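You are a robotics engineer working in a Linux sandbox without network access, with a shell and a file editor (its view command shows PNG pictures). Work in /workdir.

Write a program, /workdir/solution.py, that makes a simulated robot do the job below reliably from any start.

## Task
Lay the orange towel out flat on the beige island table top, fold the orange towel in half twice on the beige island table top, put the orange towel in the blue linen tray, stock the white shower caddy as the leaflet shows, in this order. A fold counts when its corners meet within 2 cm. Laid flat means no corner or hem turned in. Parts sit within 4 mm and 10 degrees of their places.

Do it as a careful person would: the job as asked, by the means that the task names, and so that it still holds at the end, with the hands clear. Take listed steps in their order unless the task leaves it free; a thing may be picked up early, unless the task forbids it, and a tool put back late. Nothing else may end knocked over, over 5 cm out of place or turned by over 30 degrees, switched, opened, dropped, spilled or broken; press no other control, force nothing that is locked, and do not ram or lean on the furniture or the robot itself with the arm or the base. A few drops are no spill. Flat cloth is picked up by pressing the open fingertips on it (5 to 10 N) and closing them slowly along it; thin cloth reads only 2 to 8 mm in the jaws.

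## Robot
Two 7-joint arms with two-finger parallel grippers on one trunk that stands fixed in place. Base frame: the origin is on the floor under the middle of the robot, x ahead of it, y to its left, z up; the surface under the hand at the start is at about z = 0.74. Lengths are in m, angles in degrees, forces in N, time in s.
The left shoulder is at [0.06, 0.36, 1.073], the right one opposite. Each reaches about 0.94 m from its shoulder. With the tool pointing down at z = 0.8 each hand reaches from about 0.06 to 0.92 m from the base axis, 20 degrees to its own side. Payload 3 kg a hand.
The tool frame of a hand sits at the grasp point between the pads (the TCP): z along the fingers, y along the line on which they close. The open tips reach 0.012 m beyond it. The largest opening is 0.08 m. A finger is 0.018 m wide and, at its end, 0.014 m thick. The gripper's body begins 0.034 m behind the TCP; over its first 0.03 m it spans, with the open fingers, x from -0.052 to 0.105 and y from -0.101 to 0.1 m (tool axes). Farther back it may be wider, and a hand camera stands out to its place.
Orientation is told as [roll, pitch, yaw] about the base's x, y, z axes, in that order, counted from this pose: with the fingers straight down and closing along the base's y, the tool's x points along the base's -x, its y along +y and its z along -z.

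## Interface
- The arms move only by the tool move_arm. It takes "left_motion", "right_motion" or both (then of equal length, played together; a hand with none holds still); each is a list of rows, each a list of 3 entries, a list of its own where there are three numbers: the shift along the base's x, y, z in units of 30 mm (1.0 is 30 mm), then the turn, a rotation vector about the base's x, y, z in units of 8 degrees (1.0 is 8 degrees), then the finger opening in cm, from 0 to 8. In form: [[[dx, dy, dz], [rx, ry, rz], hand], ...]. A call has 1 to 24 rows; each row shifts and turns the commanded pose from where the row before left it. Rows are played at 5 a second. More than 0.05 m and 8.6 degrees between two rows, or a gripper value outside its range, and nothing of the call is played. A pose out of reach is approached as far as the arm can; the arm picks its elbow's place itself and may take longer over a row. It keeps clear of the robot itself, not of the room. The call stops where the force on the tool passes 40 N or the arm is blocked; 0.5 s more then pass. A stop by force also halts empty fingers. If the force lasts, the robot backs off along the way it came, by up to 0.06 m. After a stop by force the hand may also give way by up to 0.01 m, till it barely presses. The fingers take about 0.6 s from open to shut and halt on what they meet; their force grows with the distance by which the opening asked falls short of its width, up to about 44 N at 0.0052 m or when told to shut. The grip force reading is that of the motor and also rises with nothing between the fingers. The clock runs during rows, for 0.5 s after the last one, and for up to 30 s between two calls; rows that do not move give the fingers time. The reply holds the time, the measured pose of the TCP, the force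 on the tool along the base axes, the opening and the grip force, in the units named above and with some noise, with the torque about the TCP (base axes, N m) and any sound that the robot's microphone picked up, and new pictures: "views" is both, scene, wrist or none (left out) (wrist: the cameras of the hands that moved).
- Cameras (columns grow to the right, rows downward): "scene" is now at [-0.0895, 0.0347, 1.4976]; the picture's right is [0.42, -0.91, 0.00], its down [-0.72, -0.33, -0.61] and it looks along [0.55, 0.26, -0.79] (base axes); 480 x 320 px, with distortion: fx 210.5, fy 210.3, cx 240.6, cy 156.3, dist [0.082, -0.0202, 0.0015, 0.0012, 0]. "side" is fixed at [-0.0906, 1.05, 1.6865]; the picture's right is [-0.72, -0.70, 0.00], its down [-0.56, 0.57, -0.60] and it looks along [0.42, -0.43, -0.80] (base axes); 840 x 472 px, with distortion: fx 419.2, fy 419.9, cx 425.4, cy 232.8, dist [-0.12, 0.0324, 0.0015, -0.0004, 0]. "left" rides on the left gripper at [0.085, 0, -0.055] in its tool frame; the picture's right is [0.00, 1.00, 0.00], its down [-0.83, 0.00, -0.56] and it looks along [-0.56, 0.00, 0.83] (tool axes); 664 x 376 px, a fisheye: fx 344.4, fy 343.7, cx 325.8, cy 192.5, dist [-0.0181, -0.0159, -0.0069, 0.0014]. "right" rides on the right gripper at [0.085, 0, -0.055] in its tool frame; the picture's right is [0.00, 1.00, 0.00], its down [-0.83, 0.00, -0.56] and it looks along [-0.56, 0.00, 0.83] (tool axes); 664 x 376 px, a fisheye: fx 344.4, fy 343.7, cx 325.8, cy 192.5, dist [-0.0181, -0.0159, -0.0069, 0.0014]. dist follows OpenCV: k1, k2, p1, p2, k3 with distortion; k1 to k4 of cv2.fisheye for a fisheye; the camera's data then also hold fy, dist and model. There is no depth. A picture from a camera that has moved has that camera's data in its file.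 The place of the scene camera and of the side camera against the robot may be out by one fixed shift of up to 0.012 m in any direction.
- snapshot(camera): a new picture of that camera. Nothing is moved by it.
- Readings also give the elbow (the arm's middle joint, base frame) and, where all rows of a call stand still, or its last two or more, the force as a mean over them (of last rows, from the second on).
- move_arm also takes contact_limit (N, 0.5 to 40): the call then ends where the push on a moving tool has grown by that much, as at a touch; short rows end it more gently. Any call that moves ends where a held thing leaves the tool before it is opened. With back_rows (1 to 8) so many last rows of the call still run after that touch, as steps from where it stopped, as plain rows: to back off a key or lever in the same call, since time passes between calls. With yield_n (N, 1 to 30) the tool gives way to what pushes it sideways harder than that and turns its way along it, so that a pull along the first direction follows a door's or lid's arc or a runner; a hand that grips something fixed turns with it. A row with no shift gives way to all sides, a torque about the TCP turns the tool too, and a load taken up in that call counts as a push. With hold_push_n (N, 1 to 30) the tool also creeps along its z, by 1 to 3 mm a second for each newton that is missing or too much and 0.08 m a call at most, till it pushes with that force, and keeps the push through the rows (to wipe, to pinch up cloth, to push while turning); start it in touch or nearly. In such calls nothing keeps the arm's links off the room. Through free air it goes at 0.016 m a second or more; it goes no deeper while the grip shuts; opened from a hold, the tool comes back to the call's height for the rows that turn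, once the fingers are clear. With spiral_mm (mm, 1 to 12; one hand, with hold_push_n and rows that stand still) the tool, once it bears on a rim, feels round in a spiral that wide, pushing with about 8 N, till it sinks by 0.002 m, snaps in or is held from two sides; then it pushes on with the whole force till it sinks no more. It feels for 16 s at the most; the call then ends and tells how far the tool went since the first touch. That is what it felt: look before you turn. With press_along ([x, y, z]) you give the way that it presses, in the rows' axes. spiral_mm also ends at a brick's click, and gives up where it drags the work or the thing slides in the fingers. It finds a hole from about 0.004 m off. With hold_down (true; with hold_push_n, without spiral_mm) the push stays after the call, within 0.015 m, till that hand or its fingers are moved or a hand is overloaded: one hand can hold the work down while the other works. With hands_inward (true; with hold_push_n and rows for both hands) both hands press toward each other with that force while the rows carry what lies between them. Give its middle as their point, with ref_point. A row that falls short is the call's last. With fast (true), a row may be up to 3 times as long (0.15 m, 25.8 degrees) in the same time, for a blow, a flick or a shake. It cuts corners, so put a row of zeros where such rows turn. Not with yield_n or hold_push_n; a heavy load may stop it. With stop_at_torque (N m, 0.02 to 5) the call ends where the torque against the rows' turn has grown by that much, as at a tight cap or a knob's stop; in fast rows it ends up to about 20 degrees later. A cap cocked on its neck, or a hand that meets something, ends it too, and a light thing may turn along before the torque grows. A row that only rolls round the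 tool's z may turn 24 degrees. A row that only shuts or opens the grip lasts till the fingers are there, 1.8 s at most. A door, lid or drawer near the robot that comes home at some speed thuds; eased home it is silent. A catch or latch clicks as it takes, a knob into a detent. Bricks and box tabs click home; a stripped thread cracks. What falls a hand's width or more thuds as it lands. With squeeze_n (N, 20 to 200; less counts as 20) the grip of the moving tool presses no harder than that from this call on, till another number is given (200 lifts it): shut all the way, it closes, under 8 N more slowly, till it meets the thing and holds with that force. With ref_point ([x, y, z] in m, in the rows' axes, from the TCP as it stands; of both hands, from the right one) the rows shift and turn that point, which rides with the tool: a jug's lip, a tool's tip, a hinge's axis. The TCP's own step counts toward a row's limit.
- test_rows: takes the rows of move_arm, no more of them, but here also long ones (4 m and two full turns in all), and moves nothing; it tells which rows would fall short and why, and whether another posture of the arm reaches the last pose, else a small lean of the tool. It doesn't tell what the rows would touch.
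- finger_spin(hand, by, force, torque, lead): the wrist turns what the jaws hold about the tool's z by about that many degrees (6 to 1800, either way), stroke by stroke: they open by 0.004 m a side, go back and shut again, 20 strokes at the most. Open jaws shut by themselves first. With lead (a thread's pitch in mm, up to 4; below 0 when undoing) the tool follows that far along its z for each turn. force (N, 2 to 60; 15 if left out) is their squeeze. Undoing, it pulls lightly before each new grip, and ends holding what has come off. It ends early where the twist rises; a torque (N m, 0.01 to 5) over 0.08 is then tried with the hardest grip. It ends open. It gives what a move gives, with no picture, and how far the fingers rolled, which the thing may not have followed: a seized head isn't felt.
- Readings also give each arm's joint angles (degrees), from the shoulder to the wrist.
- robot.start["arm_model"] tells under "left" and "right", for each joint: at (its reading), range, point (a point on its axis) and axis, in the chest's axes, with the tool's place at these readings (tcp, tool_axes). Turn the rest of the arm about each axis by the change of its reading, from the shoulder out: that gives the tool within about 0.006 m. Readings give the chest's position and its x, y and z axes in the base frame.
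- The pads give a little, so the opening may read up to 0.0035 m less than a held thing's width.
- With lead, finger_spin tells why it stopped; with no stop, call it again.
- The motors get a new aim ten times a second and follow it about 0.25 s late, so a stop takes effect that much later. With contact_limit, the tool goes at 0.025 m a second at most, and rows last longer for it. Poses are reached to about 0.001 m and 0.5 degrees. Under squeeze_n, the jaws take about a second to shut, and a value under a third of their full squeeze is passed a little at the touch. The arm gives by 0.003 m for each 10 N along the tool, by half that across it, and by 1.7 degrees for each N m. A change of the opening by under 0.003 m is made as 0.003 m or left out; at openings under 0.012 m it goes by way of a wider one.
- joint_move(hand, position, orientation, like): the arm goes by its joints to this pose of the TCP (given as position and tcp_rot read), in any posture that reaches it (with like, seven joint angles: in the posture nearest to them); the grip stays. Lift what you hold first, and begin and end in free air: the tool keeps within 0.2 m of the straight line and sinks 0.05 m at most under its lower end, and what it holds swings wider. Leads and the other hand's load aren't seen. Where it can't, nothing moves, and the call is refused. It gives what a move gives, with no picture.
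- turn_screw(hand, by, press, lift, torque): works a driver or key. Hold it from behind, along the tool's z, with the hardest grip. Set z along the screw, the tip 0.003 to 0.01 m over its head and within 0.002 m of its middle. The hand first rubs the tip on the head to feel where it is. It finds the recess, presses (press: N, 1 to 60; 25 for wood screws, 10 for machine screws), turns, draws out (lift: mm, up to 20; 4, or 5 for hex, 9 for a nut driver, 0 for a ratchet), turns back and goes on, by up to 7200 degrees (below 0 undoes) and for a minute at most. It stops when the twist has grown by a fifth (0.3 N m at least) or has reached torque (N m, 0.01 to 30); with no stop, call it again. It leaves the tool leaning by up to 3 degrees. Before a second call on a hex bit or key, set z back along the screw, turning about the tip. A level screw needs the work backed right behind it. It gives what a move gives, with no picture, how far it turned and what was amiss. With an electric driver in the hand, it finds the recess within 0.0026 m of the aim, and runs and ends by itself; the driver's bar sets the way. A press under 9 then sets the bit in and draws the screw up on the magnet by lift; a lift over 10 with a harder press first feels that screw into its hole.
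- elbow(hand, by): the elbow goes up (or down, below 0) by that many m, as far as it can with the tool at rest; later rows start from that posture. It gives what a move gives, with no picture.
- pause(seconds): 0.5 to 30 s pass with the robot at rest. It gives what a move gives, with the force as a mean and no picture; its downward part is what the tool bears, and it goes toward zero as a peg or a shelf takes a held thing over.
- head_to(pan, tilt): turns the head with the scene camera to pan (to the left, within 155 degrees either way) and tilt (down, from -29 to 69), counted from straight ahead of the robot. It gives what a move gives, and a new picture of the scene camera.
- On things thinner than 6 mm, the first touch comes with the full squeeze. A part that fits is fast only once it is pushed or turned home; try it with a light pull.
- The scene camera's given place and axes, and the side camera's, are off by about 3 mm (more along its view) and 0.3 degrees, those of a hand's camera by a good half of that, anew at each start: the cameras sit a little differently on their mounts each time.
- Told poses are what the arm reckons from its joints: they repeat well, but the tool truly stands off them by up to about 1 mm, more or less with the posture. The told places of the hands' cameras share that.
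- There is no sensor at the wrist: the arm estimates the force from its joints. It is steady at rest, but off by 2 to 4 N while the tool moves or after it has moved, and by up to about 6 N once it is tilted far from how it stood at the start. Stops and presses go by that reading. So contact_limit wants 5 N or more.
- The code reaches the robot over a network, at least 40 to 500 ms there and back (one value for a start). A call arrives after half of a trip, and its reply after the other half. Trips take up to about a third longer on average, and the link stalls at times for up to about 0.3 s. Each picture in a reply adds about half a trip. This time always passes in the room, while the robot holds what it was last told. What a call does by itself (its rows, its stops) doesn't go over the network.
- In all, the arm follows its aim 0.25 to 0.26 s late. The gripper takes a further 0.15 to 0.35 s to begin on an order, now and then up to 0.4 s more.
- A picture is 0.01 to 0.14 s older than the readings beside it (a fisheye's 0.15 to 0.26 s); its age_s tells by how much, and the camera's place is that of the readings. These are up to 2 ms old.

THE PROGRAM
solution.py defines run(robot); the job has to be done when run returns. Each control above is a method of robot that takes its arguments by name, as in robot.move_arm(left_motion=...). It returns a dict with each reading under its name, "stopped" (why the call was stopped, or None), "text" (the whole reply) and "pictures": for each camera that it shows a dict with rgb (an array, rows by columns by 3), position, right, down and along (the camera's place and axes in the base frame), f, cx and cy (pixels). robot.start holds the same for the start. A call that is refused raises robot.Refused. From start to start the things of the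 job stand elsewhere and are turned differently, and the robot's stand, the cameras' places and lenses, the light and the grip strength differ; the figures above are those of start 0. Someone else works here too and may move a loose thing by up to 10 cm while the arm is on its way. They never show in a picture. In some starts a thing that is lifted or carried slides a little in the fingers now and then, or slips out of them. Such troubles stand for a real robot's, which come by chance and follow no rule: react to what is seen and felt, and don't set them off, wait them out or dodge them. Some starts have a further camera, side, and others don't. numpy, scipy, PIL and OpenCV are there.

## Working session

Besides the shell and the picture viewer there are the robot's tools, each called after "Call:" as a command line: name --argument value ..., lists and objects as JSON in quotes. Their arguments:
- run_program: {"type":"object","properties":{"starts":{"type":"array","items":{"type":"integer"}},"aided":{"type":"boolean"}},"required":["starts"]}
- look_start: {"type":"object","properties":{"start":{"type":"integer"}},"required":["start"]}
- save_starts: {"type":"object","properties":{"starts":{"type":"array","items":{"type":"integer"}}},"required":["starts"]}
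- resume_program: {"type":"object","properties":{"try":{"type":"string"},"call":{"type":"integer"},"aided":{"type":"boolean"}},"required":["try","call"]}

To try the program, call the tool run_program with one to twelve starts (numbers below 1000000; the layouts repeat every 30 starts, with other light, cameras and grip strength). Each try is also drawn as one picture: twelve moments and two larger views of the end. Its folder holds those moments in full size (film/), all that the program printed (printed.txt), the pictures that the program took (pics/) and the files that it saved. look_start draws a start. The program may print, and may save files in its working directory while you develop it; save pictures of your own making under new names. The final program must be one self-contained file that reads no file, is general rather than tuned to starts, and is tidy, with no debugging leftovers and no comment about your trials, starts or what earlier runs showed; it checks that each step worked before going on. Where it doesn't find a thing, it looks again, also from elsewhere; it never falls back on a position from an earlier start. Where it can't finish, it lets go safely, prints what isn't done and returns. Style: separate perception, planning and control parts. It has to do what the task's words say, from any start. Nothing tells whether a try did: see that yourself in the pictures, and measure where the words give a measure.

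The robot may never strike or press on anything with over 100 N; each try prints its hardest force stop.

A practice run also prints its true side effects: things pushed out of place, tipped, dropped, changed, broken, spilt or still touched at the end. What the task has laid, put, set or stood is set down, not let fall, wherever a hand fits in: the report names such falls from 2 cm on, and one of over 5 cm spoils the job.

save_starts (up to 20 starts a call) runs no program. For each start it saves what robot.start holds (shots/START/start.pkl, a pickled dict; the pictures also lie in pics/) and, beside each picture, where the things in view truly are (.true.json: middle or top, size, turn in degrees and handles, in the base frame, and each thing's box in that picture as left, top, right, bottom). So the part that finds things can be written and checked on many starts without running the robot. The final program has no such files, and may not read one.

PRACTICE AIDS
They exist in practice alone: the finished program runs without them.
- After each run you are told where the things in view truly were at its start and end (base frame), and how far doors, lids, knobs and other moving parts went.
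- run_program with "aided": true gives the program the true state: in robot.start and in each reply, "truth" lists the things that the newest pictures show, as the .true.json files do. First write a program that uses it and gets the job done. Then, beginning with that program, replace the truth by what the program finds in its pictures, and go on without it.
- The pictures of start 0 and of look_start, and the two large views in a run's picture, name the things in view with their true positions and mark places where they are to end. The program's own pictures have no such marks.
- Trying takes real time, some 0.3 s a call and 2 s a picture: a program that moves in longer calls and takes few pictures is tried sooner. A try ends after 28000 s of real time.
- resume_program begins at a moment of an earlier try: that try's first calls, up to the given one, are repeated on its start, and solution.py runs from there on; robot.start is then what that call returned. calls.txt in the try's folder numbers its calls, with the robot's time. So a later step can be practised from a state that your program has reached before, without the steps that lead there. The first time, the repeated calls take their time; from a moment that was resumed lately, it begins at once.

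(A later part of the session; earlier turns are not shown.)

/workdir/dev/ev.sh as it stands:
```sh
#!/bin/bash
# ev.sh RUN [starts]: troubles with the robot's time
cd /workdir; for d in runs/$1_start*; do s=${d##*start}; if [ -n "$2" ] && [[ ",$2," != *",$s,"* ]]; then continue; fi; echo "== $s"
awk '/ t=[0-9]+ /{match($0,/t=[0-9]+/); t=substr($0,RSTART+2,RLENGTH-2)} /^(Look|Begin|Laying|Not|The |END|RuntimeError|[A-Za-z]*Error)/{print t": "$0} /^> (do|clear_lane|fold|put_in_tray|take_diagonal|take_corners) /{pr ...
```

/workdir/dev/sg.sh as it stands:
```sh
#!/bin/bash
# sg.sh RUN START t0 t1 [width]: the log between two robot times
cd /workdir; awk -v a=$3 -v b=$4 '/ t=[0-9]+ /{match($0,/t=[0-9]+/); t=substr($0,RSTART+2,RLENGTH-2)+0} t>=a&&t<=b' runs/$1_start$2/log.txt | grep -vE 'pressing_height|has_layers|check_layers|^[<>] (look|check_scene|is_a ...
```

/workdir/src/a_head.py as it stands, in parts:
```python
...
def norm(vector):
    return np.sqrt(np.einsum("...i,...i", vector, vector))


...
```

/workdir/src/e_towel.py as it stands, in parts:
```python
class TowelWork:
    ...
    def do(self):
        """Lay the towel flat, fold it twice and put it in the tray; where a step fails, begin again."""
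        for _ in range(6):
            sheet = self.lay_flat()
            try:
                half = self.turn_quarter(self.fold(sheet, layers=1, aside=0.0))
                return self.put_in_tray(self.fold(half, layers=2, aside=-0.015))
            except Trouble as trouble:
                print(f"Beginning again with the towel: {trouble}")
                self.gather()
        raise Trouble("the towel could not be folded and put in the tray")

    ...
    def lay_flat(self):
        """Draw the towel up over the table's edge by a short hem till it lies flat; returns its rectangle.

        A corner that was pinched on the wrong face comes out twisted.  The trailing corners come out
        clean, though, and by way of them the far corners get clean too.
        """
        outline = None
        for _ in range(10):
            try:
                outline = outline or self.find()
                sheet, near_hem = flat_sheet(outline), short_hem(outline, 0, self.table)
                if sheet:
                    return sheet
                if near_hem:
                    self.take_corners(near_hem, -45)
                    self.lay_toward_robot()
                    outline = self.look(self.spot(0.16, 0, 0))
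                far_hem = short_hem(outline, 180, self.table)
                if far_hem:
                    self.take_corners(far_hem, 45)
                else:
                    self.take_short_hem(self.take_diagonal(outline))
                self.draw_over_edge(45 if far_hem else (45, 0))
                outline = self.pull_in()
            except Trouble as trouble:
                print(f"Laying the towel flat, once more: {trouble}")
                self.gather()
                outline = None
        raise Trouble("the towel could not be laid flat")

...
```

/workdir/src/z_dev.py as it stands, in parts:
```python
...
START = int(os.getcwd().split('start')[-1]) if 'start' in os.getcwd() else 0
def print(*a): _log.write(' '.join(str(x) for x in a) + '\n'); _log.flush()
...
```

Call:
run_program --starts '[270,273,275,276,279,281,282,284,285,286,288,289]' --aided true

```text
start 270: the program ran to its end; ended at 687 s after 334 calls; force stops 0; side effects: none; picture: runs/074_start270/film.png
truly, at the start (base frame, m): orange towel middle [0.525, 0.354, 0.763], its own corners [[0.516, 0.32, 0.742], [0.643, 0.255, 0.752], [0.636, 0.3, 0.773], [0.398, 0.368, 0.743]], 24% lying open; beige island table top top [0.674, 0.485, 0.74], turned -90.0 degrees; blue linen tray top [0.49, 0.015, 0.744], turned -90.0 degrees; green shampoo bottle middle [0.498, 0.566, 0.797], turned -45.0 degrees; blue shower gel bottle middle [0.416, 0.884, 0.757], turned -179.0 degrees; orange lotion bottle middle [0.384, 0.648, 0.797], turned -7.0 degrees; purple deodorant bottle middle [0.331, 0.735, 0.787], turned 111.0 degrees; pink soap bar middle [0.354, 0.837, 0.769], turned -70.0 degrees; yellow nail brush middle [0.326, 0.61, 0.773], turned -104.0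 degrees; blue linen tray middle [0.49, 0.015, 0.757], turned -90.0 degrees; shower stock board middle [0.475, 0.685, 0.745], turned -90.0 degrees; white shower caddy middle [0.561, 0.7, 0.767], turned -90.0 degrees
truly, at the end (base frame, m): orange towel middle [0.457, 0.283, 0.752], its own corners [[0.397, 0.167, 0.743], [0.392, 0.17, 0.758], [0.381, 0.176, 0.753], [0.387, 0.167, 0.749]], 27% lying open; beige island table top top [0.674, 0.485, 0.74], turned -90.0 degrees; blue linen tray top [0.49, 0.015, 0.744], turned -90.0 degrees; green shampoo bottle middle [0.498, 0.566, 0.797], turned -45.0 degrees; blue shower gel bottle middle [0.416, 0.884, 0.757], turned -179.0 degrees; orange lotion bottle middle [0.384, 0.648, 0.797], turned -7.0 degrees; purple deodorant bottle middle [0.331, 0.735, 0.787], turned 111.0 degrees; pink soap bar middle [0.354, 0.837, 0.769], turned -70.0 degrees; yellow nail brush middle [0.326, 0.61, 0.773], turned -104.0 degrees; blue linen tray middle [0.49, 0.015, 0.757], turned -90.0 degrees; shower stock board middle [0.475, 0.685, 0.745], turned -90.0 degrees; white shower caddy middle [0.561, 0.7, 0.767], turned -90.0 degrees; caddy leaflet middle [0.9, 0.507, 0.873], turned -83.0 degrees

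start 273: the program ran to its end; ended at 635 s after 383 calls; force stops 0; side effects: none; picture: runs/074_start273/film.png
truly, at the start (base frame, m): orange towel middle [0.525, 0.354, 0.763], its own corners [[0.516, 0.32, 0.742], [0.643, 0.255, 0.752], [0.636, 0.3, 0.773], [0.398, 0.368, 0.743]], 24% lying open; beige island table top top [0.674, 0.485, 0.74], turned -90.0 degrees; blue linen tray top [0.49, 0.015, 0.744], turned -90.0 degrees; green shampoo bottle middle [0.351, 0.721, 0.797], turned -75.0 degrees; blue shower gel bottle middle [0.431, 0.747, 0.797], turned -24.0 degrees; orange lotion bottle middle [0.503, 0.479, 0.758], turned -178.0 degrees; purple deodorant bottle middle [0.376, 0.573, 0.787], turned -136.0 degrees; pink soap bar middle [0.332, 0.651, 0.773], turned -56.0 degrees; yellow nail brush middle [0.402, 0.656, 0.773], turned -95.0 degrees; blue linen tray middle [0.49, 0.015, 0.757], turned -90.0 degrees; shower stock board middle [0.475, 0.685, 0.745], turned -90.0 degrees; white shower caddy middle [0.561, 0.7, 0.767], turned -90.0 degrees
truly, at the end (base frame, m): orange towel middle [0.493, -0.002, 0.757], its own corners [[0.596, -0.067, 0.747], [0.613, -0.059, 0.76], [0.604, -0.075, 0.758], [0.603, -0.073, 0.752]], 26% lying open; beige island table top top [0.674, 0.485, 0.74], turned -90.0 degrees; blue linen tray top [0.49, 0.015, 0.744], turned -90.0 degrees; green shampoo bottle middle [0.584, 0.764, 0.803], turned -76.0 degrees; blue shower gel bottle middle [0.583, 0.7, 0.803], turned -25.0 degrees; orange lotion bottle middle [0.585, 0.638, 0.803], turned 142.0 degrees; purple deodorant bottle middle [0.534, 0.701, 0.793], turned -137.0 degrees; pink soap bar middle [0.533, 0.757, 0.779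], turned -90.0 degrees; yellow nail brush middle [0.533, 0.643, 0.779], turned 91.0 degrees; shower stock board middle [0.475, 0.685, 0.745], turned -90.0 degrees; blue linen tray middle [0.49, 0.015, 0.757], turned -90.0 degrees; white shower caddy middle [0.561, 0.7, 0.767], turned -90.0 degrees

start 275: the program ran to its end; ended at 808 s after 485 calls; force stops 0; side effects: none; picture: runs/074_start275/film.png
truly, at the start (base frame, m): orange towel middle [0.575, 0.355, 0.763], its own corners [[0.566, 0.32, 0.742], [0.693, 0.256, 0.752], [0.685, 0.3, 0.773], [0.448, 0.368, 0.743]], 24% lying open; beige island table top top [0.724, 0.485, 0.74], turned -90.0 degrees; blue linen tray top [0.54, 0.015, 0.744], turned -90.0 degrees; green shampoo bottle middle [0.488, 0.88, 0.758], turned 2.0 degrees; blue shower gel bottle middle [0.496, 0.739, 0.797], turned 13.0 degrees; orange lotion bottle middle [0.417, 0.559, 0.797], turned -154.0 degrees; purple deodorant bottle middle [0.53, 0.516, 0.755], turned 169.0 degrees; pink soap bar middle [0.359, 0.707, 0.77], turned -170.0 degrees; yellow nail brush middle [0.526, 0.667, 0.773], turned 112.0 degrees; blue linen tray middle [0.54, 0.015, 0.757], turned -90.0 degrees; shower stock board middle [0.525, 0.685, 0.745], turned -90.0 degrees; white shower caddy middle [0.611, 0.7, 0.767], turned -90.0 degrees
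truly, at the end (base frame, m): orange towel middle [0.546, 0.001, 0.755], its own corners [[0.659, -0.058, 0.747], [0.659, -0.061, 0.762], [0.655, -0.072, 0.757], [0.659, -0.068, 0.753]], 28% lying open; beige island table top top [0.724, 0.485, 0.74], turned -90.0 degrees; blue linen tray top [0.54, 0.015, 0.744], turned -90.0 degrees; green shampoo bottle middle [0.634, 0.762, 0.803], turned 79.0 degrees; blue shower gel bottle middle [0.633, 0.7, 0.803], turned 7.0 degrees; orange lotion bottle middle [0.634, 0.639, 0.803], turned -132.0 degrees; purple deodorant bottle middle [0.584, 0.699, 0.793], turned -164.0 degrees; pink soap bar middle [0.583, 0.759, 0.779], turned -90.0 degrees; yellow nail brush middle [0.583, 0.642, 0.779], turned 90.0 degrees; blue linen tray middle [0.54, 0.015, 0.757], turned -90.0 degrees; shower stock board middle [0.525, 0.685, 0.745], turned -90.0 degrees; white shower caddy middle [0.611, 0.7, 0.767], turned -90.0 degrees

start 276: the program ran to its end; ended at 688 s after 320 calls; force stops 3, the hardest at 40 N; side effects: none; picture: runs/074_start276/film.png
truly, at the start (base frame, m): orange towel middle [0.525, 0.354, 0.763], its own corners [[0.516, 0.32, 0.742], [0.643, 0.255, 0.752], [0.636, 0.3, 0.773], [0.398, 0.368, 0.743]], 24% lying open; beige island table top top [0.674, 0.485, 0.74], turned -90.0 degrees; blue linen tray top [0.49, 0.015, 0.744], turned -90.0 degrees; green shampoo bottle middle [0.443, 0.562, 0.797], turned -111.0 degrees; blue shower gel bottle middle [0.462, 0.744, 0.797], turned 25.0 degrees; orange lotion bottle middle [0.477, 0.682, 0.797], turned -159.0 degrees; purple deodorant bottle middle [0.385, 0.606, 0.787], turned 9.0 degrees; pink soap bar middle [0.336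, 0.734, 0.773], turned 149.0 degrees; yellow nail brush middle [0.449, 0.622, 0.773], turned 12.0 degrees; blue linen tray middle [0.49, 0.015, 0.757], turned -90.0 degrees; shower stock board middle [0.475, 0.685, 0.745], turned -90.0 degrees
truly, at the end (base frame, m): orange towel middle [0.628, 0.326, 0.761], its own corners [[0.648, 0.151, 0.743], [0.589, 0.201, 0.747], [0.657, 0.442, 0.751], [0.639, 0.429, 0.748]], 24% lying open; beige island table top top [0.674, 0.485, 0.74], turned -90.0 degrees; blue linen tray top [0.49, 0.015, 0.744], turned -90.0 degrees; green shampoo bottle middle [0.443, 0.562, 0.797], turned -111.0 degrees; blue shower gel bottle middle [0.462, 0.744, 0.797], turned 25.0 degrees; orange lotion bottle middle [0.477, 0.682, 0.797], turned -159.0 degrees; purple deodorant bottle middle [0.385, 0.606, 0.787], turned 9.0 degrees; pink soap bar middle [0.336, 0.734, 0.773], turned 149.0 degrees; yellow nail brush middle [0.449, 0.622, 0.773], turned 12.0 degrees; blue linen tray middle [0.49, 0.015, 0.757], turned -90.0 degrees; shower stock board middle [0.475, 0.685, 0.745], turned -90.0 degrees; white shower caddy middle [0.561, 0.7, 0.767], turned -90.0 degrees

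start 279: the program ran to its end; ended at 545 s after 323 calls; force stops 0; side effects: none; picture: runs/074_start279/film.png
truly, at the start (base frame, m): orange towel middle [0.525, 0.354, 0.763], its own corners [[0.516, 0.32, 0.742], [0.643, 0.255, 0.752], [0.636, 0.3, 0.773], [0.398, 0.368, 0.743]], 24% lying open; beige island table top top [0.674, 0.485, 0.74], turned -90.0 degrees; blue linen tray top [0.49, 0.015, 0.744], turned -90.0 degrees; green shampoo bottle middle [0.402, 0.56, 0.797], turned -127.0 degrees; blue shower gel bottle middle [0.458, 0.748, 0.797], turned -146.0 degrees; orange lotion bottle middle [0.524, 0.557, 0.797], turned 98.0 degrees; purple deodorant bottle middle [0.43, 0.685, 0.787], turned 18.0 degrees; pink soap bar middle [0.367, 0.8, 0.773], turned -93.0 degrees; yellow nail brush middle [0.379, 0.633, 0.773], turned -162.0 degrees; blue linen tray middle [0.49, 0.015, 0.757], turned -90.0 degrees; shower stock board middle [0.475, 0.685, 0.745], turned -90.0 degrees; white shower caddy middle [0.561, 0.7, 0.767], turned -90.0 degrees
truly, at the end (base frame, m): orange towel middle [0.487, 0.003, 0.757], its own corners [[0.587, -0.061, 0.747], [0.602, -0.056, 0.761], [0.596, -0.072, 0.757], [0.595, -0.07, 0.752]], 27% lying open; beige island table top top [0.674, 0.485, 0.74], turned -90.0 degrees; blue linen tray top [0.49, 0.015, 0.744], turned -90.0 degrees; green shampoo bottle middle [0.583, 0.762, 0.803], turned -133.0 degrees; blue shower gel bottle middle [0.585, 0.701, 0.803], turned -146.0 degrees; orange lotion bottle middle [0.585, 0.639, 0.803], turned 101.0 degrees; purple deodorant bottle middle [0.535, 0.701, 0.793], turned 21.0 degrees; pink soap bar middle [0.533, 0.757, 0.779], turned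 -90.0 degrees; yellow nail brush middle [0.533, 0.643, 0.779], turned 90.0 degrees; blue linen tray middle [0.49, 0.015, 0.757], turned -90.0 degrees; shower stock board middle [0.475, 0.685, 0.745], turned -90.0 degrees; white shower caddy middle [0.561, 0.7, 0.767], turned -90.0 degrees

start 281: the program ran to its end; ended at 745 s after 421 calls; force stops 1, the hardest at 40 N; side effects: sc towel is still touched; picture: runs/074_start281/film.png
truly, at the start (base frame, m): orange towel middle [0.525, 0.355, 0.763], its own corners [[0.516, 0.32, 0.742], [0.643, 0.256, 0.752], [0.635, 0.3, 0.773], [0.398, 0.368, 0.743]], 24% lying open; beige island table top top [0.674, 0.485, 0.74], turned -90.0 degrees; blue linen tray top [0.49, 0.015, 0.744], turned -90.0 degrees; green shampoo bottle middle [0.539, 0.497, 0.758], turned 2.0 degrees; blue shower gel bottle middle [0.45, 0.634, 0.797], turned -125.0 degrees; orange lotion bottle middle [0.336, 0.642, 0.797], turned 137.0 degrees; purple deodorant bottle middle [0.421, 0.721, 0.787], turned 135.0 degrees; pink soap bar middle [0.33, 0.567, 0.773], turned 155.0 degrees; yellow nail brush middle [0.488, 0.79, 0.773], turned -92.0 degrees; blue linen tray middle [0.49, 0.015, 0.757], turned -90.0 degrees; shower stock board middle [0.475, 0.685, 0.745], turned -90.0 degrees; white shower caddy middle [0.561, 0.7, 0.767], turned -90.0 degrees
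truly, at the end (base frame, m): orange towel middle [0.415, 0.278, 0.759], its own corners [[0.42, 0.438, 0.743], [0.393, 0.52, 0.743], [0.574, 0.235, 0.743], [0.425, -0.002, 0.772]], 46% lying open; beige island table top top [0.674, 0.485, 0.74], turned -90.0 degrees; blue linen tray top [0.49, 0.015, 0.744], turned -90.0 degrees; green shampoo bottle middle [0.41, 0.95, 0.758], turned 62.0 degrees; blue shower gel bottle middle [0.45, 0.634, 0.797], turned -125.0 degrees; orange lotion bottle middle [0.336, 0.642, 0.797], turned 137.0 degrees; purple deodorant bottle middle [0.421, 0.721, 0.787], turned 135.0 degrees; pink soap bar middle [0.33, 0.567, 0.773], turned 155.0 degrees; yellow nail brush middle [0.488, 0.79, 0.773], turned -92.0 degrees; blue linen tray middle [0.49, 0.015, 0.757], turned -90.0 degrees; caddy leaflet middle [0.89, 0.414, 0.873], turned -103.0 degrees

start 282: the program ran to its end; ended at 680 s after 365 calls; force stops 0; side effects: sc towel is still touched; picture: runs/074_start282/film.png
truly, at the start (base frame, m): orange towel middle [0.525, 0.354, 0.763], its own corners [[0.516, 0.32, 0.742], [0.643, 0.255, 0.752], [0.636, 0.3, 0.773], [0.398, 0.368, 0.743]], 24% lying open; beige island table top top [0.674, 0.485, 0.74], turned -90.0 degrees; blue linen tray top [0.49, 0.015, 0.744], turned -90.0 degrees; green shampoo bottle middle [0.463, 0.575, 0.797], turned 26.0 degrees; blue shower gel bottle middle [0.407, 0.805, 0.797], turned 135.0 degrees; orange lotion bottle middle [0.409, 0.719, 0.797], turned 89.0 degrees; purple deodorant bottle middle [0.47, 0.665, 0.787], turned -30.0 degrees; pink soap bar middle [0.288, 0.803, 0.751], turned 86.0 degrees; yellow nail brush middle [0.352, 0.594, 0.773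], turned -143.0 degrees; shower stock board middle [0.475, 0.685, 0.745], turned -90.0 degrees; white shower caddy middle [0.561, 0.7, 0.767], turned -90.0 degrees; blue linen tray middle [0.49, 0.015, 0.757], turned -90.0 degrees
truly, at the end (base frame, m): orange towel middle [0.441, 0.095, 0.856], its own corners [[0.429, -0.033, 1.088], [0.383, -0.037, 0.853], [0.496, 0.306, 0.743], [0.343, 0.14, 0.751]], 25% lying open; beige island table top top [0.674, 0.485, 0.74], turned -90.0 degrees; blue linen tray top [0.49, 0.015, 0.744], turned -90.0 degrees; green shampoo bottle middle [0.463, 0.575, 0.797], turned 26.0 degrees; blue shower gel bottle middle [0.407, 0.805, 0.797], turned 135.0 degrees; orange lotion bottle middle [0.409, 0.719, 0.797], turned 89.0 degrees; purple deodorant bottle middle [0.47, 0.665, 0.787], turned -30.0 degrees; pink soap bar middle [0.288, 0.803, 0.751], turned 86.0 degrees; yellow nail brush middle [0.352, 0.594, 0.773], turned -143.0 degrees; blue linen tray middle [0.49, 0.015, 0.757], turned -90.0 degrees; shower stock board middle [0.475, 0.685, 0.745], turned -90.0 degrees; white shower caddy middle [0.561, 0.7, 0.767], turned -90.0 degrees

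start 284: the program ran to its end; ended at 745 s after 422 calls; force stops 6, the hardest at 46 N; side effects: sc towel is still touched; picture: runs/074_start284/film.png
truly, at the start (base frame, m): orange towel middle [0.525, 0.354, 0.763], its own corners [[0.516, 0.32, 0.742], [0.643, 0.255, 0.752], [0.636, 0.3, 0.773], [0.398, 0.368, 0.743]], 24% lying open; beige island table top top [0.674, 0.485, 0.74], turned -90.0 degrees; blue linen tray top [0.49, 0.015, 0.744], turned -90.0 degrees; green shampoo bottle middle [0.499, 0.562, 0.797], turned 62.0 degrees; blue shower gel bottle middle [0.416, 0.774, 0.797], turned -171.0 degrees; orange lotion bottle middle [0.32, 0.495, 0.758], turned 177.0 degrees; purple deodorant bottle middle [0.413, 0.625, 0.787], turned 59.0 degrees; pink soap bar middle [0.352, 0.754, 0.773], turned 106.0 degrees; yellow nail brush middle [0.402, 0.709, 0.773], turned 89.0 degrees; blue linen tray middle [0.49, 0.015, 0.757], turned -90.0 degrees
truly, at the end (base frame, m): orange towel middle [0.439, 0.36, 0.784], its own corners [[0.485, 0.466, 0.743], [0.446, 0.204, 0.743], [0.405, 0.18, 0.743], [0.454, 0.417, 0.757]], 25% lying open; beige island table top top [0.674, 0.485, 0.74], turned -90.0 degrees; blue linen tray top [0.49, 0.015, 0.744], turned -90.0 degrees; green shampoo bottle middle [0.499, 0.562, 0.797], turned 62.0 degrees; blue shower gel bottle middle [0.416, 0.774, 0.797], turned -171.0 degrees; orange lotion bottle middle [0.406, 0.943, 0.758], turned 57.0 degrees; purple deodorant bottle middle [0.413, 0.625, 0.787], turned 59.0 degrees; pink soap bar middle [0.352, 0.754, 0.773], turned 106.0 degrees; yellow nail brush middle [0.402, 0.709, 0.773], turned 89.0 degrees; blue linen tray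 middle [0.49, 0.015, 0.757], turned -90.0 degrees; shower stock board middle [0.475, 0.685, 0.745], turned -90.0 degrees; white shower caddy middle [0.561, 0.7, 0.767], turned -90.0 degrees

start 285: the program ran to its end; ended at 687 s after 349 calls; force stops 0; side effects: sc towel is still touched; picture: runs/074_start285/film.png
truly, at the start (base frame, m): orange towel middle [0.525, 0.354, 0.763], its own corners [[0.516, 0.32, 0.742], [0.643, 0.255, 0.752], [0.636, 0.3, 0.773], [0.398, 0.368, 0.743]], 24% lying open; beige island table top top [0.674, 0.485, 0.74], turned -90.0 degrees; blue linen tray top [0.49, 0.015, 0.744], turned -90.0 degrees; green shampoo bottle middle [0.431, 0.609, 0.797], turned -112.0 degrees; blue shower gel bottle middle [0.441, 0.811, 0.797], turned 52.0 degrees; orange lotion bottle middle [0.445, 0.72, 0.797], turned -118.0 degrees; purple deodorant bottle middle [0.537, 0.564, 0.787], turned 123.0 degrees; pink soap bar middle [0.334, 0.787, 0.773], turned 175.0 degrees; yellow nail brush middle [0.365, 0.673, 0.773], turned -90.0 degrees; blue linen tray middle [0.49, 0.015, 0.757], turned -90.0 degrees
truly, at the end (base frame, m): orange towel middle [0.447, 0.288, 0.758], its own corners [[0.394, 0.446, 0.743], [0.388, 0.446, 0.746], [0.566, 0.155, 0.769], [0.391, 0.155, 0.777]], 28% lying open; beige island table top top [0.674, 0.485, 0.74], turned -90.0 degrees; blue linen tray top [0.49, 0.011, 0.744], turned -90.0 degrees; green shampoo bottle middle [0.431, 0.609, 0.797], turned -112.0 degrees; blue shower gel bottle middle [0.441, 0.811, 0.797], turned 52.0 degrees; orange lotion bottle middle [0.445, 0.72, 0.797], turned -118.0 degrees; purple deodorant bottle middle [0.537, 0.564, 0.787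], turned 123.0 degrees; pink soap bar middle [0.334, 0.787, 0.773], turned 175.0 degrees; yellow nail brush middle [0.365, 0.673, 0.773], turned -90.0 degrees; blue linen tray middle [0.49, 0.011, 0.757], turned -90.0 degrees; shower stock board middle [0.475, 0.685, 0.745], turned -90.0 degrees; white shower caddy middle [0.561, 0.7, 0.767], turned -90.0 degrees; caddy leaflet middle [0.886, 0.38, 0.873], turned -72.0 degrees

start 286: the program ran to its end; ended at 685 s after 365 calls; force stops 0; side effects: sc towel is still touched; picture: runs/074_start286/film.png
truly, at the start (base frame, m): orange towel middle [0.525, 0.354, 0.763], its own corners [[0.516, 0.32, 0.742], [0.643, 0.255, 0.752], [0.636, 0.3, 0.773], [0.398, 0.368, 0.743]], 24% lying open; beige island table top top [0.674, 0.485, 0.74], turned -90.0 degrees; blue linen tray top [0.49, 0.015, 0.744], turned -90.0 degrees; green shampoo bottle middle [0.432, 0.558, 0.797], turned 152.0 degrees; blue shower gel bottle middle [0.465, 0.805, 0.797], turned -69.0 degrees; orange lotion bottle middle [0.46, 0.71, 0.797], turned -121.0 degrees; purple deodorant bottle middle [0.507, 0.565, 0.787], turned -83.0 degrees; pink soap bar middle [0.346, 0.766, 0.773], turned 95.0 degrees; yellow nail brush middle [0.381, 0.655, 0.773], turned 15.0 degrees; blue linen tray middle [0.49, 0.015, 0.757], turned -90.0 degrees
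truly, at the end (base frame, m): orange towel middle [0.429, 0.468, 0.859], its own corners [[0.402, 0.555, 0.843], [0.438, 0.575, 1.099], [0.465, 0.442, 0.743], [0.433, 0.272, 0.76]], 29% lying open; beige island table top top [0.674, 0.485, 0.74], turned -90.0 degrees; blue linen tray top [0.49, 0.015, 0.744], turned -90.0 degrees; green shampoo bottle middle [0.432, 0.558, 0.797], turned 152.0 degrees; blue shower gel bottle middle [0.465, 0.805, 0.797], turned -69.0 degrees; orange lotion bottle middle [0.46, 0.71, 0.797], turned -121.0 degrees; purple deodorant bottle middle [0.507, 0.565, 0.787], turned -83.0 degrees; pink soap bar middle [0.346, 0.766, 0.773], turned 95.0 degrees; yellow nail brush middle [0.381, 0.655, 0.773], turned 15.0 degrees; blue linen tray middle [0.49, 0.015, 0.757], turned -90.0 degrees; shower stock board middle [0.475, 0.685, 0.745], turned -90.0 degrees; white shower caddy middle [0.561, 0.7, 0.767], turned -90.0 degrees
truly, parts that move: bathroom cleaner trigger turns from 0 (shut) to 20 (open) degrees: -0 at the start, -0 to -0 on the way, -0 at the end

start 288: the program ran to its end; ended at 680 s after 363 calls; force stops 0; side effects: sc towel is still touched; picture: runs/074_start288/film.png
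truly, at the start (base frame, m): orange towel middle [0.575, 0.305, 0.763], its own corners [[0.566, 0.27, 0.742], [0.693, 0.206, 0.752], [0.685, 0.25, 0.773], [0.448, 0.318, 0.743]], 24% lying open; beige island table top top [0.724, 0.435, 0.74], turned -90.0 degrees; blue linen tray top [0.54, -0.035, 0.744], turned -90.0 degrees; green shampoo bottle middle [0.493, 0.507, 0.797], turned -105.0 degrees; blue shower gel bottle middle [0.421, 0.631, 0.797], turned -79.0 degrees; orange lotion bottle middle [0.484, 0.601, 0.797], turned 26.0 degrees; purple deodorant bottle middle [0.38, 0.556, 0.787], turned 13.0 degrees; pink soap bar middle [0.377, 0.696, 0.773], turned -47.0 degrees; yellow nail brush middle [0.398, 0.805, 0.75], turned 46.0 degrees; blue linen tray middle [0.54, -0.035, 0.757], turned -90.0 degrees; shower stock board middle [0.525, 0.635, 0.745], turned -90.0 degrees; white shower caddy middle [0.611, 0.65, 0.767], turned -90.0 degrees
truly, at the end (base frame, m): orange towel middle [0.479, 0.254, 0.734], its own corners [[0.711, 0.371, 0.756], [0.688, 0.114, 0.754], [0.331, 0.112, 0.656], [0.317, 0.409, 0.664]], 75% lying open; beige island table top top [0.724, 0.435, 0.74], turned -90.0 degrees; blue linen tray top [0.54, -0.035, 0.744], turned -90.0 degrees; green shampoo bottle middle [0.493, 0.507, 0.797], turned -105.0 degrees; blue shower gel bottle middle [0.421, 0.631, 0.797], turned -79.0 degrees; orange lotion bottle middle [0.484, 0.601, 0.797], turned 26.0 degrees; purple deodorant bottle middle [0.38, 0.556, 0.787], turned 13.0 degrees; pink soap bar middle [0.377, 0.696, 0.773], turned -47.0 degrees; yellow nail brush middle [0.398, 0.805, 0.75], turned 46.0 degrees; blue linen tray middle [0.54, -0.035, 0.757], turned -90.0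 degrees; white shower caddy middle [0.611, 0.65, 0.767], turned -90.0 degrees; shower stock board middle [0.525, 0.635, 0.745], turned -90.0 degrees; caddy leaflet middle [1.0, 0.396, 0.873], turned -87.0 degrees
truly, parts that move: bathroom cleaner trigger turns from 0 (shut) to 20 (open) degrees: -0 at the start, -0 to -0 on the way, -0 at the end

start 289: the program ran to its end; ended at 683 s after 425 calls; force stops 0; side effects: none; picture: runs/074_start289/film.png
truly, at the start (base frame, m): orange towel middle [0.525, 0.355, 0.763], its own corners [[0.516, 0.32, 0.742], [0.643, 0.256, 0.752], [0.635, 0.3, 0.773], [0.398, 0.368, 0.743]], 24% lying open; beige island table top top [0.674, 0.485, 0.74], turned -90.0 degrees; blue linen tray top [0.49, 0.015, 0.744], turned -90.0 degrees; green shampoo bottle middle [0.475, 0.614, 0.797], turned -62.0 degrees; blue shower gel bottle middle [0.463, 0.886, 0.757], turned 0.0 degrees; orange lotion bottle middle [0.344, 0.76, 0.797], turned -110.0 degrees; purple deodorant bottle middle [0.495, 0.518, 0.755], turned -180.0 degrees; pink soap bar middle [0.384, 0.591, 0.773], turned -101.0 degrees; yellow nail brush middle [0.306, 0.6, 0.769], turned 3.0 degrees; shower stock board middle [0.475, 0.685, 0.745], turned -90.0 degrees; white shower caddy middle [0.561, 0.7, 0.767], turned -90.0 degrees; blue linen tray middle [0.49, 0.015, 0.757], turned -90.0 degrees
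truly, at the end (base frame, m): orange towel middle [0.482, 0.006, 0.757], its own corners [[0.584, -0.062, 0.747], [0.595, -0.059, 0.761], [0.591, -0.071, 0.758], [0.593, -0.066, 0.752]], 26% lying open; beige island table top top [0.674, 0.485, 0.74], turned -90.0 degrees; blue linen tray top [0.49, 0.015, 0.744], turned -90.0 degrees; green shampoo bottle middle [0.583, 0.763, 0.803], turned -63.0 degrees; blue shower gel bottle middle [0.585, 0.701, 0.803], turned -64.0 degrees; orange lotion bottle middle [0.584, 0.638, 0.803], turned -109.0 degrees; purple deodorant bottle middle [0.533, 0.701, 0.793], turned -30.0 degrees; pink soap bar middle [0.533, 0.757, 0.779], turned -90.0 degrees; yellow nail brush middle [0.533, 0.641, 0.779], turned -90.0 degrees; blue linen tray middle [0.49, 0.015, 0.757], turned -90.0 degrees; shower stock board middle [0.475, 0.685, 0.745], turned -90.0 degrees; white shower caddy middle [0.561, 0.7, 0.767], turned -90.0 degrees
truly, parts that move: bathroom cleaner trigger turns from 0 (shut) to 20 (open) degrees: -0 at the start, -0 to -0 on the way, -0 at the end
```

```bash
cd /workdir; dev/ev.sh 074 "" 230 | sed -E 's/Laying the towel flat, once more/LF/; s/Beginning again with the towel/AGAIN/; s/take_diagonal/diag/g; s/take_corners/corn/g; s/put_in_tray/tray/g; s/[0-9]+:clear_lane //' | grep -v "END"
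```

```text
== 270
45:do 60:diag 177:fold 212: AGAIN: the layers do not meet at a corner
226:diag 342:diag 462:diag 608:fold 659:fold 687: RuntimeError: enough
== 273
== 275
== 276
48:do 63:diag 125: LF: the corner next to the held one does not show
149:diag 212: LF: the fingers did not get hold of the cloth
237:diag 334: LF: the corner next to the held one does not show
356:diag 523:fold 571:fold 608: AGAIN: a layer of the towel slipped out of the fingers
627:corn 681:diag 688: RuntimeError: enough
== 279
== 281
104:do 114:diag 225:fold 266:fold 292:tray 368: AGAIN: the fingers did not get hold of all the layers
380:diag 515: LF: the towel does not come to hang by a corner
526:diag 668:diag 745: RuntimeError: enough
== 282
38:do 50:diag 158:corn 207:corn 222: LF: the right hand lost what it held
237:diag 320: LF: no large orange thing is in view
338:diag 446:diag 493: LF: the right hand lost what it held
507:diag 590: LF: the corner next to the held one does not show
611:diag 680: RuntimeError: enough
== 284
104:do 113:diag 217:fold 265:fold 294: AGAIN: the four corners lie too far apart
307:corn 342:corn 380:diag 518: LF: the towel does not come to hang by a corner
539:diag 674: LF: the towel does not come to hang by a corner
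687:diag 709: LF: the fingers did not get hold of the cloth
721:diag 745: RuntimeError: enough
== 285
42:do 54:diag 118: LF: stopped in row 13 (right hand): the held thing left the tool; the commanded pose is now the measured one
136:diag 241:diag 387:diag 525:fold 572:fold 596: AGAIN: a layer of the towel slipped out of the fingers
610:diag 654: LF: the hands do not hold the two ends of a diagonal
671:diag 687: RuntimeError: enough
== 286
41:do 53:diag 94: LF: the right hand lost what it held
109:diag 152: LF: the left hand lost what it held
171:diag 305: LF: the left hand fell short of its goal
321:diag 407: LF: the corner next to the held one does not show
428:diag 541:diag 648:diag 685: RuntimeError: enough
== 288
37:do 48:diag 152:fold 195:fold 225:tray 262: AGAIN: a layer of the towel slipped out of the fingers
281:diag 322: LF: the hands do not hold the two ends of a diagonal
335:diag 374: LF: the hands do not hold the two ends of a diagonal
399:diag 592:diag 680: RuntimeError: enough
== 289
108:do 120:diag 253:fold 300:fold 328:tray 379:do 531: Looking at the items anew: the left hand lost what it held
```

```bash
cd /workdir; cat > dev/st.sh <<'E'
#!/bin/bash
# st.sh RUN START t0 t1: compact log
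cd /workdir; dev/sg.sh $1 $2 $3 $4 400 | grep -E "^  [0-9]+ |^!|CORNERS|^< (take_lowest|stretch|hang)" | sed -E 's/\[[-0-9.]+,[-0-9.]+,[-0-9.]+\] F/F/g; s/0\.([0-9]{3})[0-9]/.\1/g; s/([^0-9])0\./\1./g; s/ m +/ /; s/\{.hold_push_n.: ([0-9]+)\}/P\1/; s/\{.contact_limit.: ([0-9]+)\}/C\1/; s/F\[([-0-9]*)\.[0-9],([-0-9]*)\.[0-9],([-0-9]*)\.[0-9]\]/F\1,\2,\3/g' | cut -c1-${5:-150}
E
chmod +x dev/st.sh; sed -i 's/s\/0\\.(\[0-9\]{3})\[0-9\]\/.\\1\/g; //' dev/st.sh; echo 270; dev/st.sh 074 270 172 213 | grep -E "snap|P8"; echo 276; dev/st.sh 074 276 572 608 | grep -vE "C12"; echo 285; dev/st.sh 074 285 572 596| grep -vE "C12"; echo 281;  dev/st.sh 074 281 300 368 | grep -E "snap|P1"; echo 284; dev/st.sh 074 284 266 294 | grep -E "snap|P1"; echo 288; dev/st.sh 074 288 240 262
```

```text
270
  93 snap left look [[.29,.151,.743],[.287,.446,.743],[.761,.442,.749],[.757,.148,.744]] .99 .749
  97 t=186 P8 l: [.529,.4184,.7559] F,-,7 o=.0069 r: [.5309,.1825,.7559] F-,-,9 o=.0069 
  106 snap left look [[.465,.128,.748],[.456,.411,.748],[.459,.409,.743],[.474,.128,.743]] .46 .78
  108 snap left look [[.465,.128,.748],[.456,.411,.748],[.459,.409,.743],[.474,.128,.743]] .46 .78
276
  274 t=574 l: [.5227,.4117,.8227] F-,,1 o=.051 r: [.5131,.2319,.8233] F-1,-1, o=.051 
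  275 t=576 l: [.5225,.4117,.7878] F-,-, o=.051 r: [.5129,.2314,.7866] F,-1,- o=.051 
  277 t=580 P18 l: [.5229,.4121,.7585] F-1,,18 o=.007 r: [.5153,.2349,.7588] F-,,17 o=.007 
  278 t=582 P18 l: [.5234,.4118,.7585] F-1,-1,17 o=.0489 r: [.5157,.2342,.7587] F-,-,17 o=.0494 
  279 t=584 l: [.5212,.4124,.7801] F-,, o=.0541 r: [.5105,.23,.7762] F-,-1,- o=.0543 
  281 t=592 P21 l: [.5242,.4112,.7581] F,-,20 o=.0078 r: [.5158,.2355,.7587] F-1,-1,20 o=.0065 
  282 t=594 P18 l: [.5242,.4113,.7581] F1,,19 o=.0523 r: [.5162,.2347,.7586] F,-1,18 o=.0523 
  283 t=596 l: [.5202,.4119,.7794] F-,,- o=.0572 r: [.5101,.2296,.7759] F-,-1,1 o=.0572 
  285 t=604 P24 l: [.525,.4108,.7581] F,-1,25 o=.0078 r: [.5157,.2355,.7586] F-,-,22 o=.0065 
  286 t=608 l: [.3494,.376,.9156] F1,-, o=.0065 r: [.3495,.1981,.9107] F-,-1,2 o=.0044 
! fold: a layer of the towel slipped out of the fingers
285
  299 t=572 l: [.5205,.2632,1.0429] F-1,-,1 o=.0797 r: [.4203,-.03,1.0198] F-1,,- o=.0797 
  300 snap left look [[.369,.217,.743],[.66,.2,.744],[.661,.199,.75],[.371,.212,.752]] .49 .757
CORNERS [([.661,.2],133,6),([.37,.213],42,10),([.663,.432],-136,10),([.375,.452],-47,16)]
  301 t=576 l: [.5214,.4106,.8219] F-,-,1 o=.0506 r: [.5146,.233,.8231] F-2,-1,2 o=.0506 
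  302 t=577 l: [.5217,.4099,.7882] F-1,-1, o=.0506 r: [.5144,.2322,.7887] F-1,,1 o=.0506 
  304 t=582 P18 l: [.5231,.4099,.758] F-1,-,18 o=.0084 r: [.5176,.2331,.7587] F-3,-,18 o=.0055 
  305 t=583 P18 l: [.5235,.4102,.7579] F,,17 o=.0497 r: [.5176,.2331,.7586] F-1,2,17 o=.0487 
  306 t=585 l: [.52,.4097,.7799] F,-1,- o=.0538 r: [.5126,.2293,.777] F-1,-, o=.0538 
  308 t=593 P21 l: [.524,.4101,.7577] F1,,21 o=.0089 r: [.518,.2354,.7582] F-1,,21 o=.0086 
  309 t=596 l: [.3473,.3726,.9164] F1,-3,-3 o=.0079 r: [.3468,.1957,.9122] F-,,2 o=.0046 
! fold: a layer of the towel slipped out of the fingers
281
  176 snap right put_in_tray [[.396,.232,.743],[.395,.226,.757],[.381,.235,.754],[.386,.229,.751]] .27 .769
  179 snap left look [[.396,.232,.743],[.395,.226,.757],[.381,.235,.754],[.386,.229,.751]] .27 .769
  184 t=316 P10 r: [.4346,.2487,.7614] F-2,-3,10 o=.08 
  185 t=317 P10 r: [.4355,.2518,.7613] F-1,,1 o=.0701 STOP 3  passed its limit at 40 N (the reading
  192 snap left look [[.394,.252,.743],[.391,.239,.757],[.376,.248,.753],[.381,.244,.749]] .26 .769
  197 t=338 P12 r: [.4281,.2605,.761] F-1,-4,10 o=.08 
  198 t=342 P12 r: [.4319,.2938,.7629] F-1,-,12 o=.0115 
  204 snap left look [[.396,.271,.755],[.391,.247,.764],[.375,.257,.76],[.384,.254,.75]] .26 .781
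  209 t=360 P14 r: [.4246,.2688,.7611] F-2,-4,13 o=.08 
  210 t=364 P14 r: [.4299,.3004,.7611] F-,-2,13 o=.0118 
284
  159 t=276 P18 l: [.5223,.4121,.7578] F-4,-1,18 o=.0081 r: [.5147,.2361,.7586] F1,-,18 o=.0092 
  168 snap left look [[.4,.16,.743],[.403,.164,.761],[.383,.17,.753],[.389,.165,.75]] .27 .77
288
  136 t=240 r: [.4707,-.0777,1.0202] F,-1,-1 o=.0801 
  137 t=242 l: [.5049,.2391,1.047] F-1,1,2 o=.0801 r: [.4718,-.0779,1.0199] F-1,-,- o=.0801 
  138 snap left look [[.444,.184,.743],[.439,.178,.758],[.427,.186,.752],[.432,.181,.75]] .26 .768
CORNERS [([.583,.176],138,5),([.431,.417],-46,6),([.579,.399],-142,34),([.425,.184],34,43)]
  139 t=244 l: [.4707,.5814,1.0199] F-1,-1,2 o=.0801 
  140 t=246 r: [.4767,.2004,.8126] F,-, o=.0801 
  141 t=247 r: [.4758,.1991,.7756] F,1,-1 o=.0801 
  142 t=248 C12 r: [.4769,.1994,.7628] F-,, o=.0801 
  143 t=250 P10 r: [.4771,.1998,.7613] F-2,-3,8 o=.0801 
  144 t=255 P10 r: [.4776,.2322,.7631] F,-2,11 o=.0134 
  145 t=258 r: [.4775,.2295,1.0031] F1,-,- o=.012 
  146 t=260 r: [.4147,-.0476,1.0119] F,,-1 o=.0112 
  147 t=262 r: [.415,-.0471,1.012] F-1,,-1 o=.0112 
! put_in_tray: a layer of the towel slipped out of the fingers
  148 t=262 l: [.471,.5816,1.0195] F-,, o=.0801 
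```

```bash
cd /workdir; cat > dev/p2.py <<'E'
import re,glob,sys,numpy as np
for d in [d for p in sys.argv[1:] for d in sorted(glob.glob('/workdir/runs/'+p))]:
    L=open(d+'/log.txt').read().split('\n'); c=None
    for i,l in enumerate(L):
        m=re.search(r'snap \w+ \w* (\[\[.*\]\])',l)
        if m: c=np.array(eval(m[1]))
        if l.startswith('> fold') and 'layers=2' in l:
            out=[]; first=None; nxt=''
            for k in L[i:i+80]:
                m=re.search(r"t=\d+ m (\{.*?\})? ?l: (\[.*?\]) .*o=([\d.]+) .*r: (\[.*?\]) (\[.*?\]) F(\[.*?\]) o=([\d.]+)",k)
                if m and m[1] and 'hold' in m[1] and float(m[7])<0.03:
                    out.append(f'{float(m[7])*1e3:.1f}'); first=first if first is not None else (np.array(eval(m[4])),eval(m[5]),eval(m[6]))
                if m and out and not m[1] and eval(m[4])[2]>0.89: nxt=f'{float(m[7])*1e3:.1f}'; break
                if k.startswith('! '): break
            if first is None: continue
            p=first[0]; lo=c[c[:,2]<0.7455]; hi=c[c[:,2]>=0.7455]
            if len(lo)!=2: lo,hi=c[[0,1]],c[[2,3]]
            def off(q):
                q=q[np.argsort(q[:,0])]; u=(q[1]-q[0])[:2]; u/=np.linalg.norm(u); v=np.array([-u[1],u[0]]); e=p[:2]-q[:,:2].mean(0); return f'{e@u*1e3:5.1f} {e@v*1e3:5.1f}'
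            print(d[-12:].replace('_start','_'),'lo',off(lo),'hi',off(hi),'z',p[2],'rot',first[1][:2],'x',round(p[0],2),'y',round(p[1],2),' '.join(out),'->',nxt)
E
python dev/p2.py '062*' '072*' '074*'
```

```text
062_210 lo  -0.8  23.5 hi  -0.8  26.5 z 0.7586 rot [-0.6, -3.2] x 0.51 y 0.23 11.0 -> 9.9
062_216 lo  -2.4  23.8 hi  -0.6  28.4 z 0.7584 rot [-0.2, -3.6] x 0.52 y 0.24 10.2 -> 9.0
062_219 lo  -0.0  25.1 hi   1.1  27.2 z 0.7588 rot [-0.4, -3.1] x 0.52 y 0.23 10.9 -> 9.7
062_220 lo   4.3  23.3 hi   5.3  26.3 z 0.7591 rot [-0.5, -3.8] x 0.62 y 0.18 9.7 -> 9.0
062_222 lo   1.9  24.6 hi   0.1  27.5 z 0.7582 rot [-0.4, -3.5] x 0.52 y 0.23 7.8 -> 6.8
062_225 lo  -0.8  27.6 hi   0.4  30.6 z 0.7582 rot [-0.5, -3.2] x 0.52 y 0.24 10.5 -> 9.2
062_225 lo   0.9  28.2 hi  -0.2  29.2 z 0.7582 rot [-0.2, -3.4] x 0.51 y 0.24 10.0 11.1 11.1 -> 9.5
062_226 lo  -2.1  28.7 hi  -1.5  29.3 z 0.7589 rot [-0.3, -3.6] x 0.52 y 0.24 9.2 9.6 10.7 -> 9.2
062_226 lo   1.2  27.3 hi  -1.3  28.3 z 0.7592 rot [-0.3, -3.6] x 0.52 y 0.24 8.9 10.4 -> 7.8
062_228 lo   0.5  29.6 hi   1.1  33.1 z 0.7592 rot [-0.5, -3.2] x 0.57 y 0.19 9.2 -> 8.4
062_231 lo -13.9  12.0 hi   6.9  25.9 z 0.7584 rot [-0.3, -3.1] x 0.56 y 0.13 4.6 6.5 6.5 -> 
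062_239 lo  -0.9  26.3 hi   1.0  27.4 z 0.7578 rot [-0.5, -3.2] x 0.66 y -0.11 9.5 -> 8.7
072_241 lo  -2.2  24.9 hi   1.1  25.1 z 0.7587 rot [-0.4, -3.3] x 0.51 y 0.23 9.6 -> 8.9
072_242 lo   0.4  26.9 hi   1.7  31.0 z 0.7589 rot [-0.7, -3.4] x 0.57 y 0.23 10.0 -> 9.0
072_244 lo  -0.2  25.9 hi  -1.6  29.9 z 0.7588 rot [-0.6, -3.5] x 0.52 y 0.28 7.5 14.0 -> 9.2
072_247 lo  -9.1  11.1 hi  11.0  25.8 z 0.7587 rot [-0.5, -2.9] x 0.66 y -0.12 7.5 6.9 6.6 -> 
072_248 lo   2.7  26.1 hi   1.5  28.1 z 0.7586 rot [-0.5, -3.1] x 0.57 y 0.19 9.6 -> 8.6
072_250 lo  -1.7  25.4 hi   0.2  28.1 z 0.7586 rot [-0.3, -3.4] x 0.62 y 0.18 10.3 -> 8.8
072_261 lo  -0.9  31.9 hi   0.6  34.1 z 0.7585 rot [-0.3, -3.5] x 0.55 y 0.13 10.9 -> 
072_263 lo  -0.3  25.1 hi   0.2  27.6 z 0.758 rot [-0.4, -3.4] x 0.62 y 0.18 7.0 7.7 -> 6.7
072_263 lo   2.5  26.9 hi   0.2  24.2 z 0.7584 rot [-0.7, -3.7] x 0.62 y 0.18 8.8 -> 7.6
072_266 lo  -4.1  23.8 hi  12.0  17.7 z 0.7595 rot [-0.6, -3.2] x 0.68 y -0.13 14.8 -> 10.1
074_270 lo   2.3  26.7 hi   1.1  28.6 z 0.7587 rot [-0.4, -3.6] x 0.52 y 0.23 10.5 -> 9.2
074_273 lo   0.6  24.4 hi   0.5  27.9 z 0.758 rot [-0.4, -3.4] x 0.52 y 0.23 11.9 -> 9.9
074_275 lo  -1.2  24.3 hi   0.8  28.3 z 0.7587 rot [-0.3, -3.1] x 0.57 y 0.23 10.5 -> 9.5
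074_276 lo  -2.1  22.8 hi   3.1  25.1 z 0.7588 rot [-0.2, -3.5] x 0.52 y 0.23 7.0 6.5 6.5 -> 4.4
074_279 lo   0.5  26.7 hi   1.5  29.3 z 0.7589 rot [-0.2, -3.4] x 0.52 y 0.23 11.4 -> 9.6
074_281 lo  -1.2  20.6 hi   0.3  25.7 z 0.7586 rot [-0.6, -3.4] x 0.52 y 0.23 10.3 -> 9.5
074_284 lo  -2.5  27.5 hi  -0.7  30.1 z 0.7586 rot [-0.6, -3.3] x 0.51 y 0.24 9.2 -> 8.4
074_285 lo   1.7  24.7 hi   0.4  27.6 z 0.7587 rot [-0.1, -3.4] x 0.52 y 0.23 5.5 8.6 -> 4.6
074_288 lo  -0.3  22.0 hi   0.3  23.6 z 0.7588 rot [-0.5, -3.7] x 0.56 y 0.18 10.9 -> 9.5
074_289 lo  -0.1  24.9 hi  -0.2  27.9 z 0.759 rot [-0.3, -3.3] x 0.52 y 0.23 9.7 -> 8.9
```

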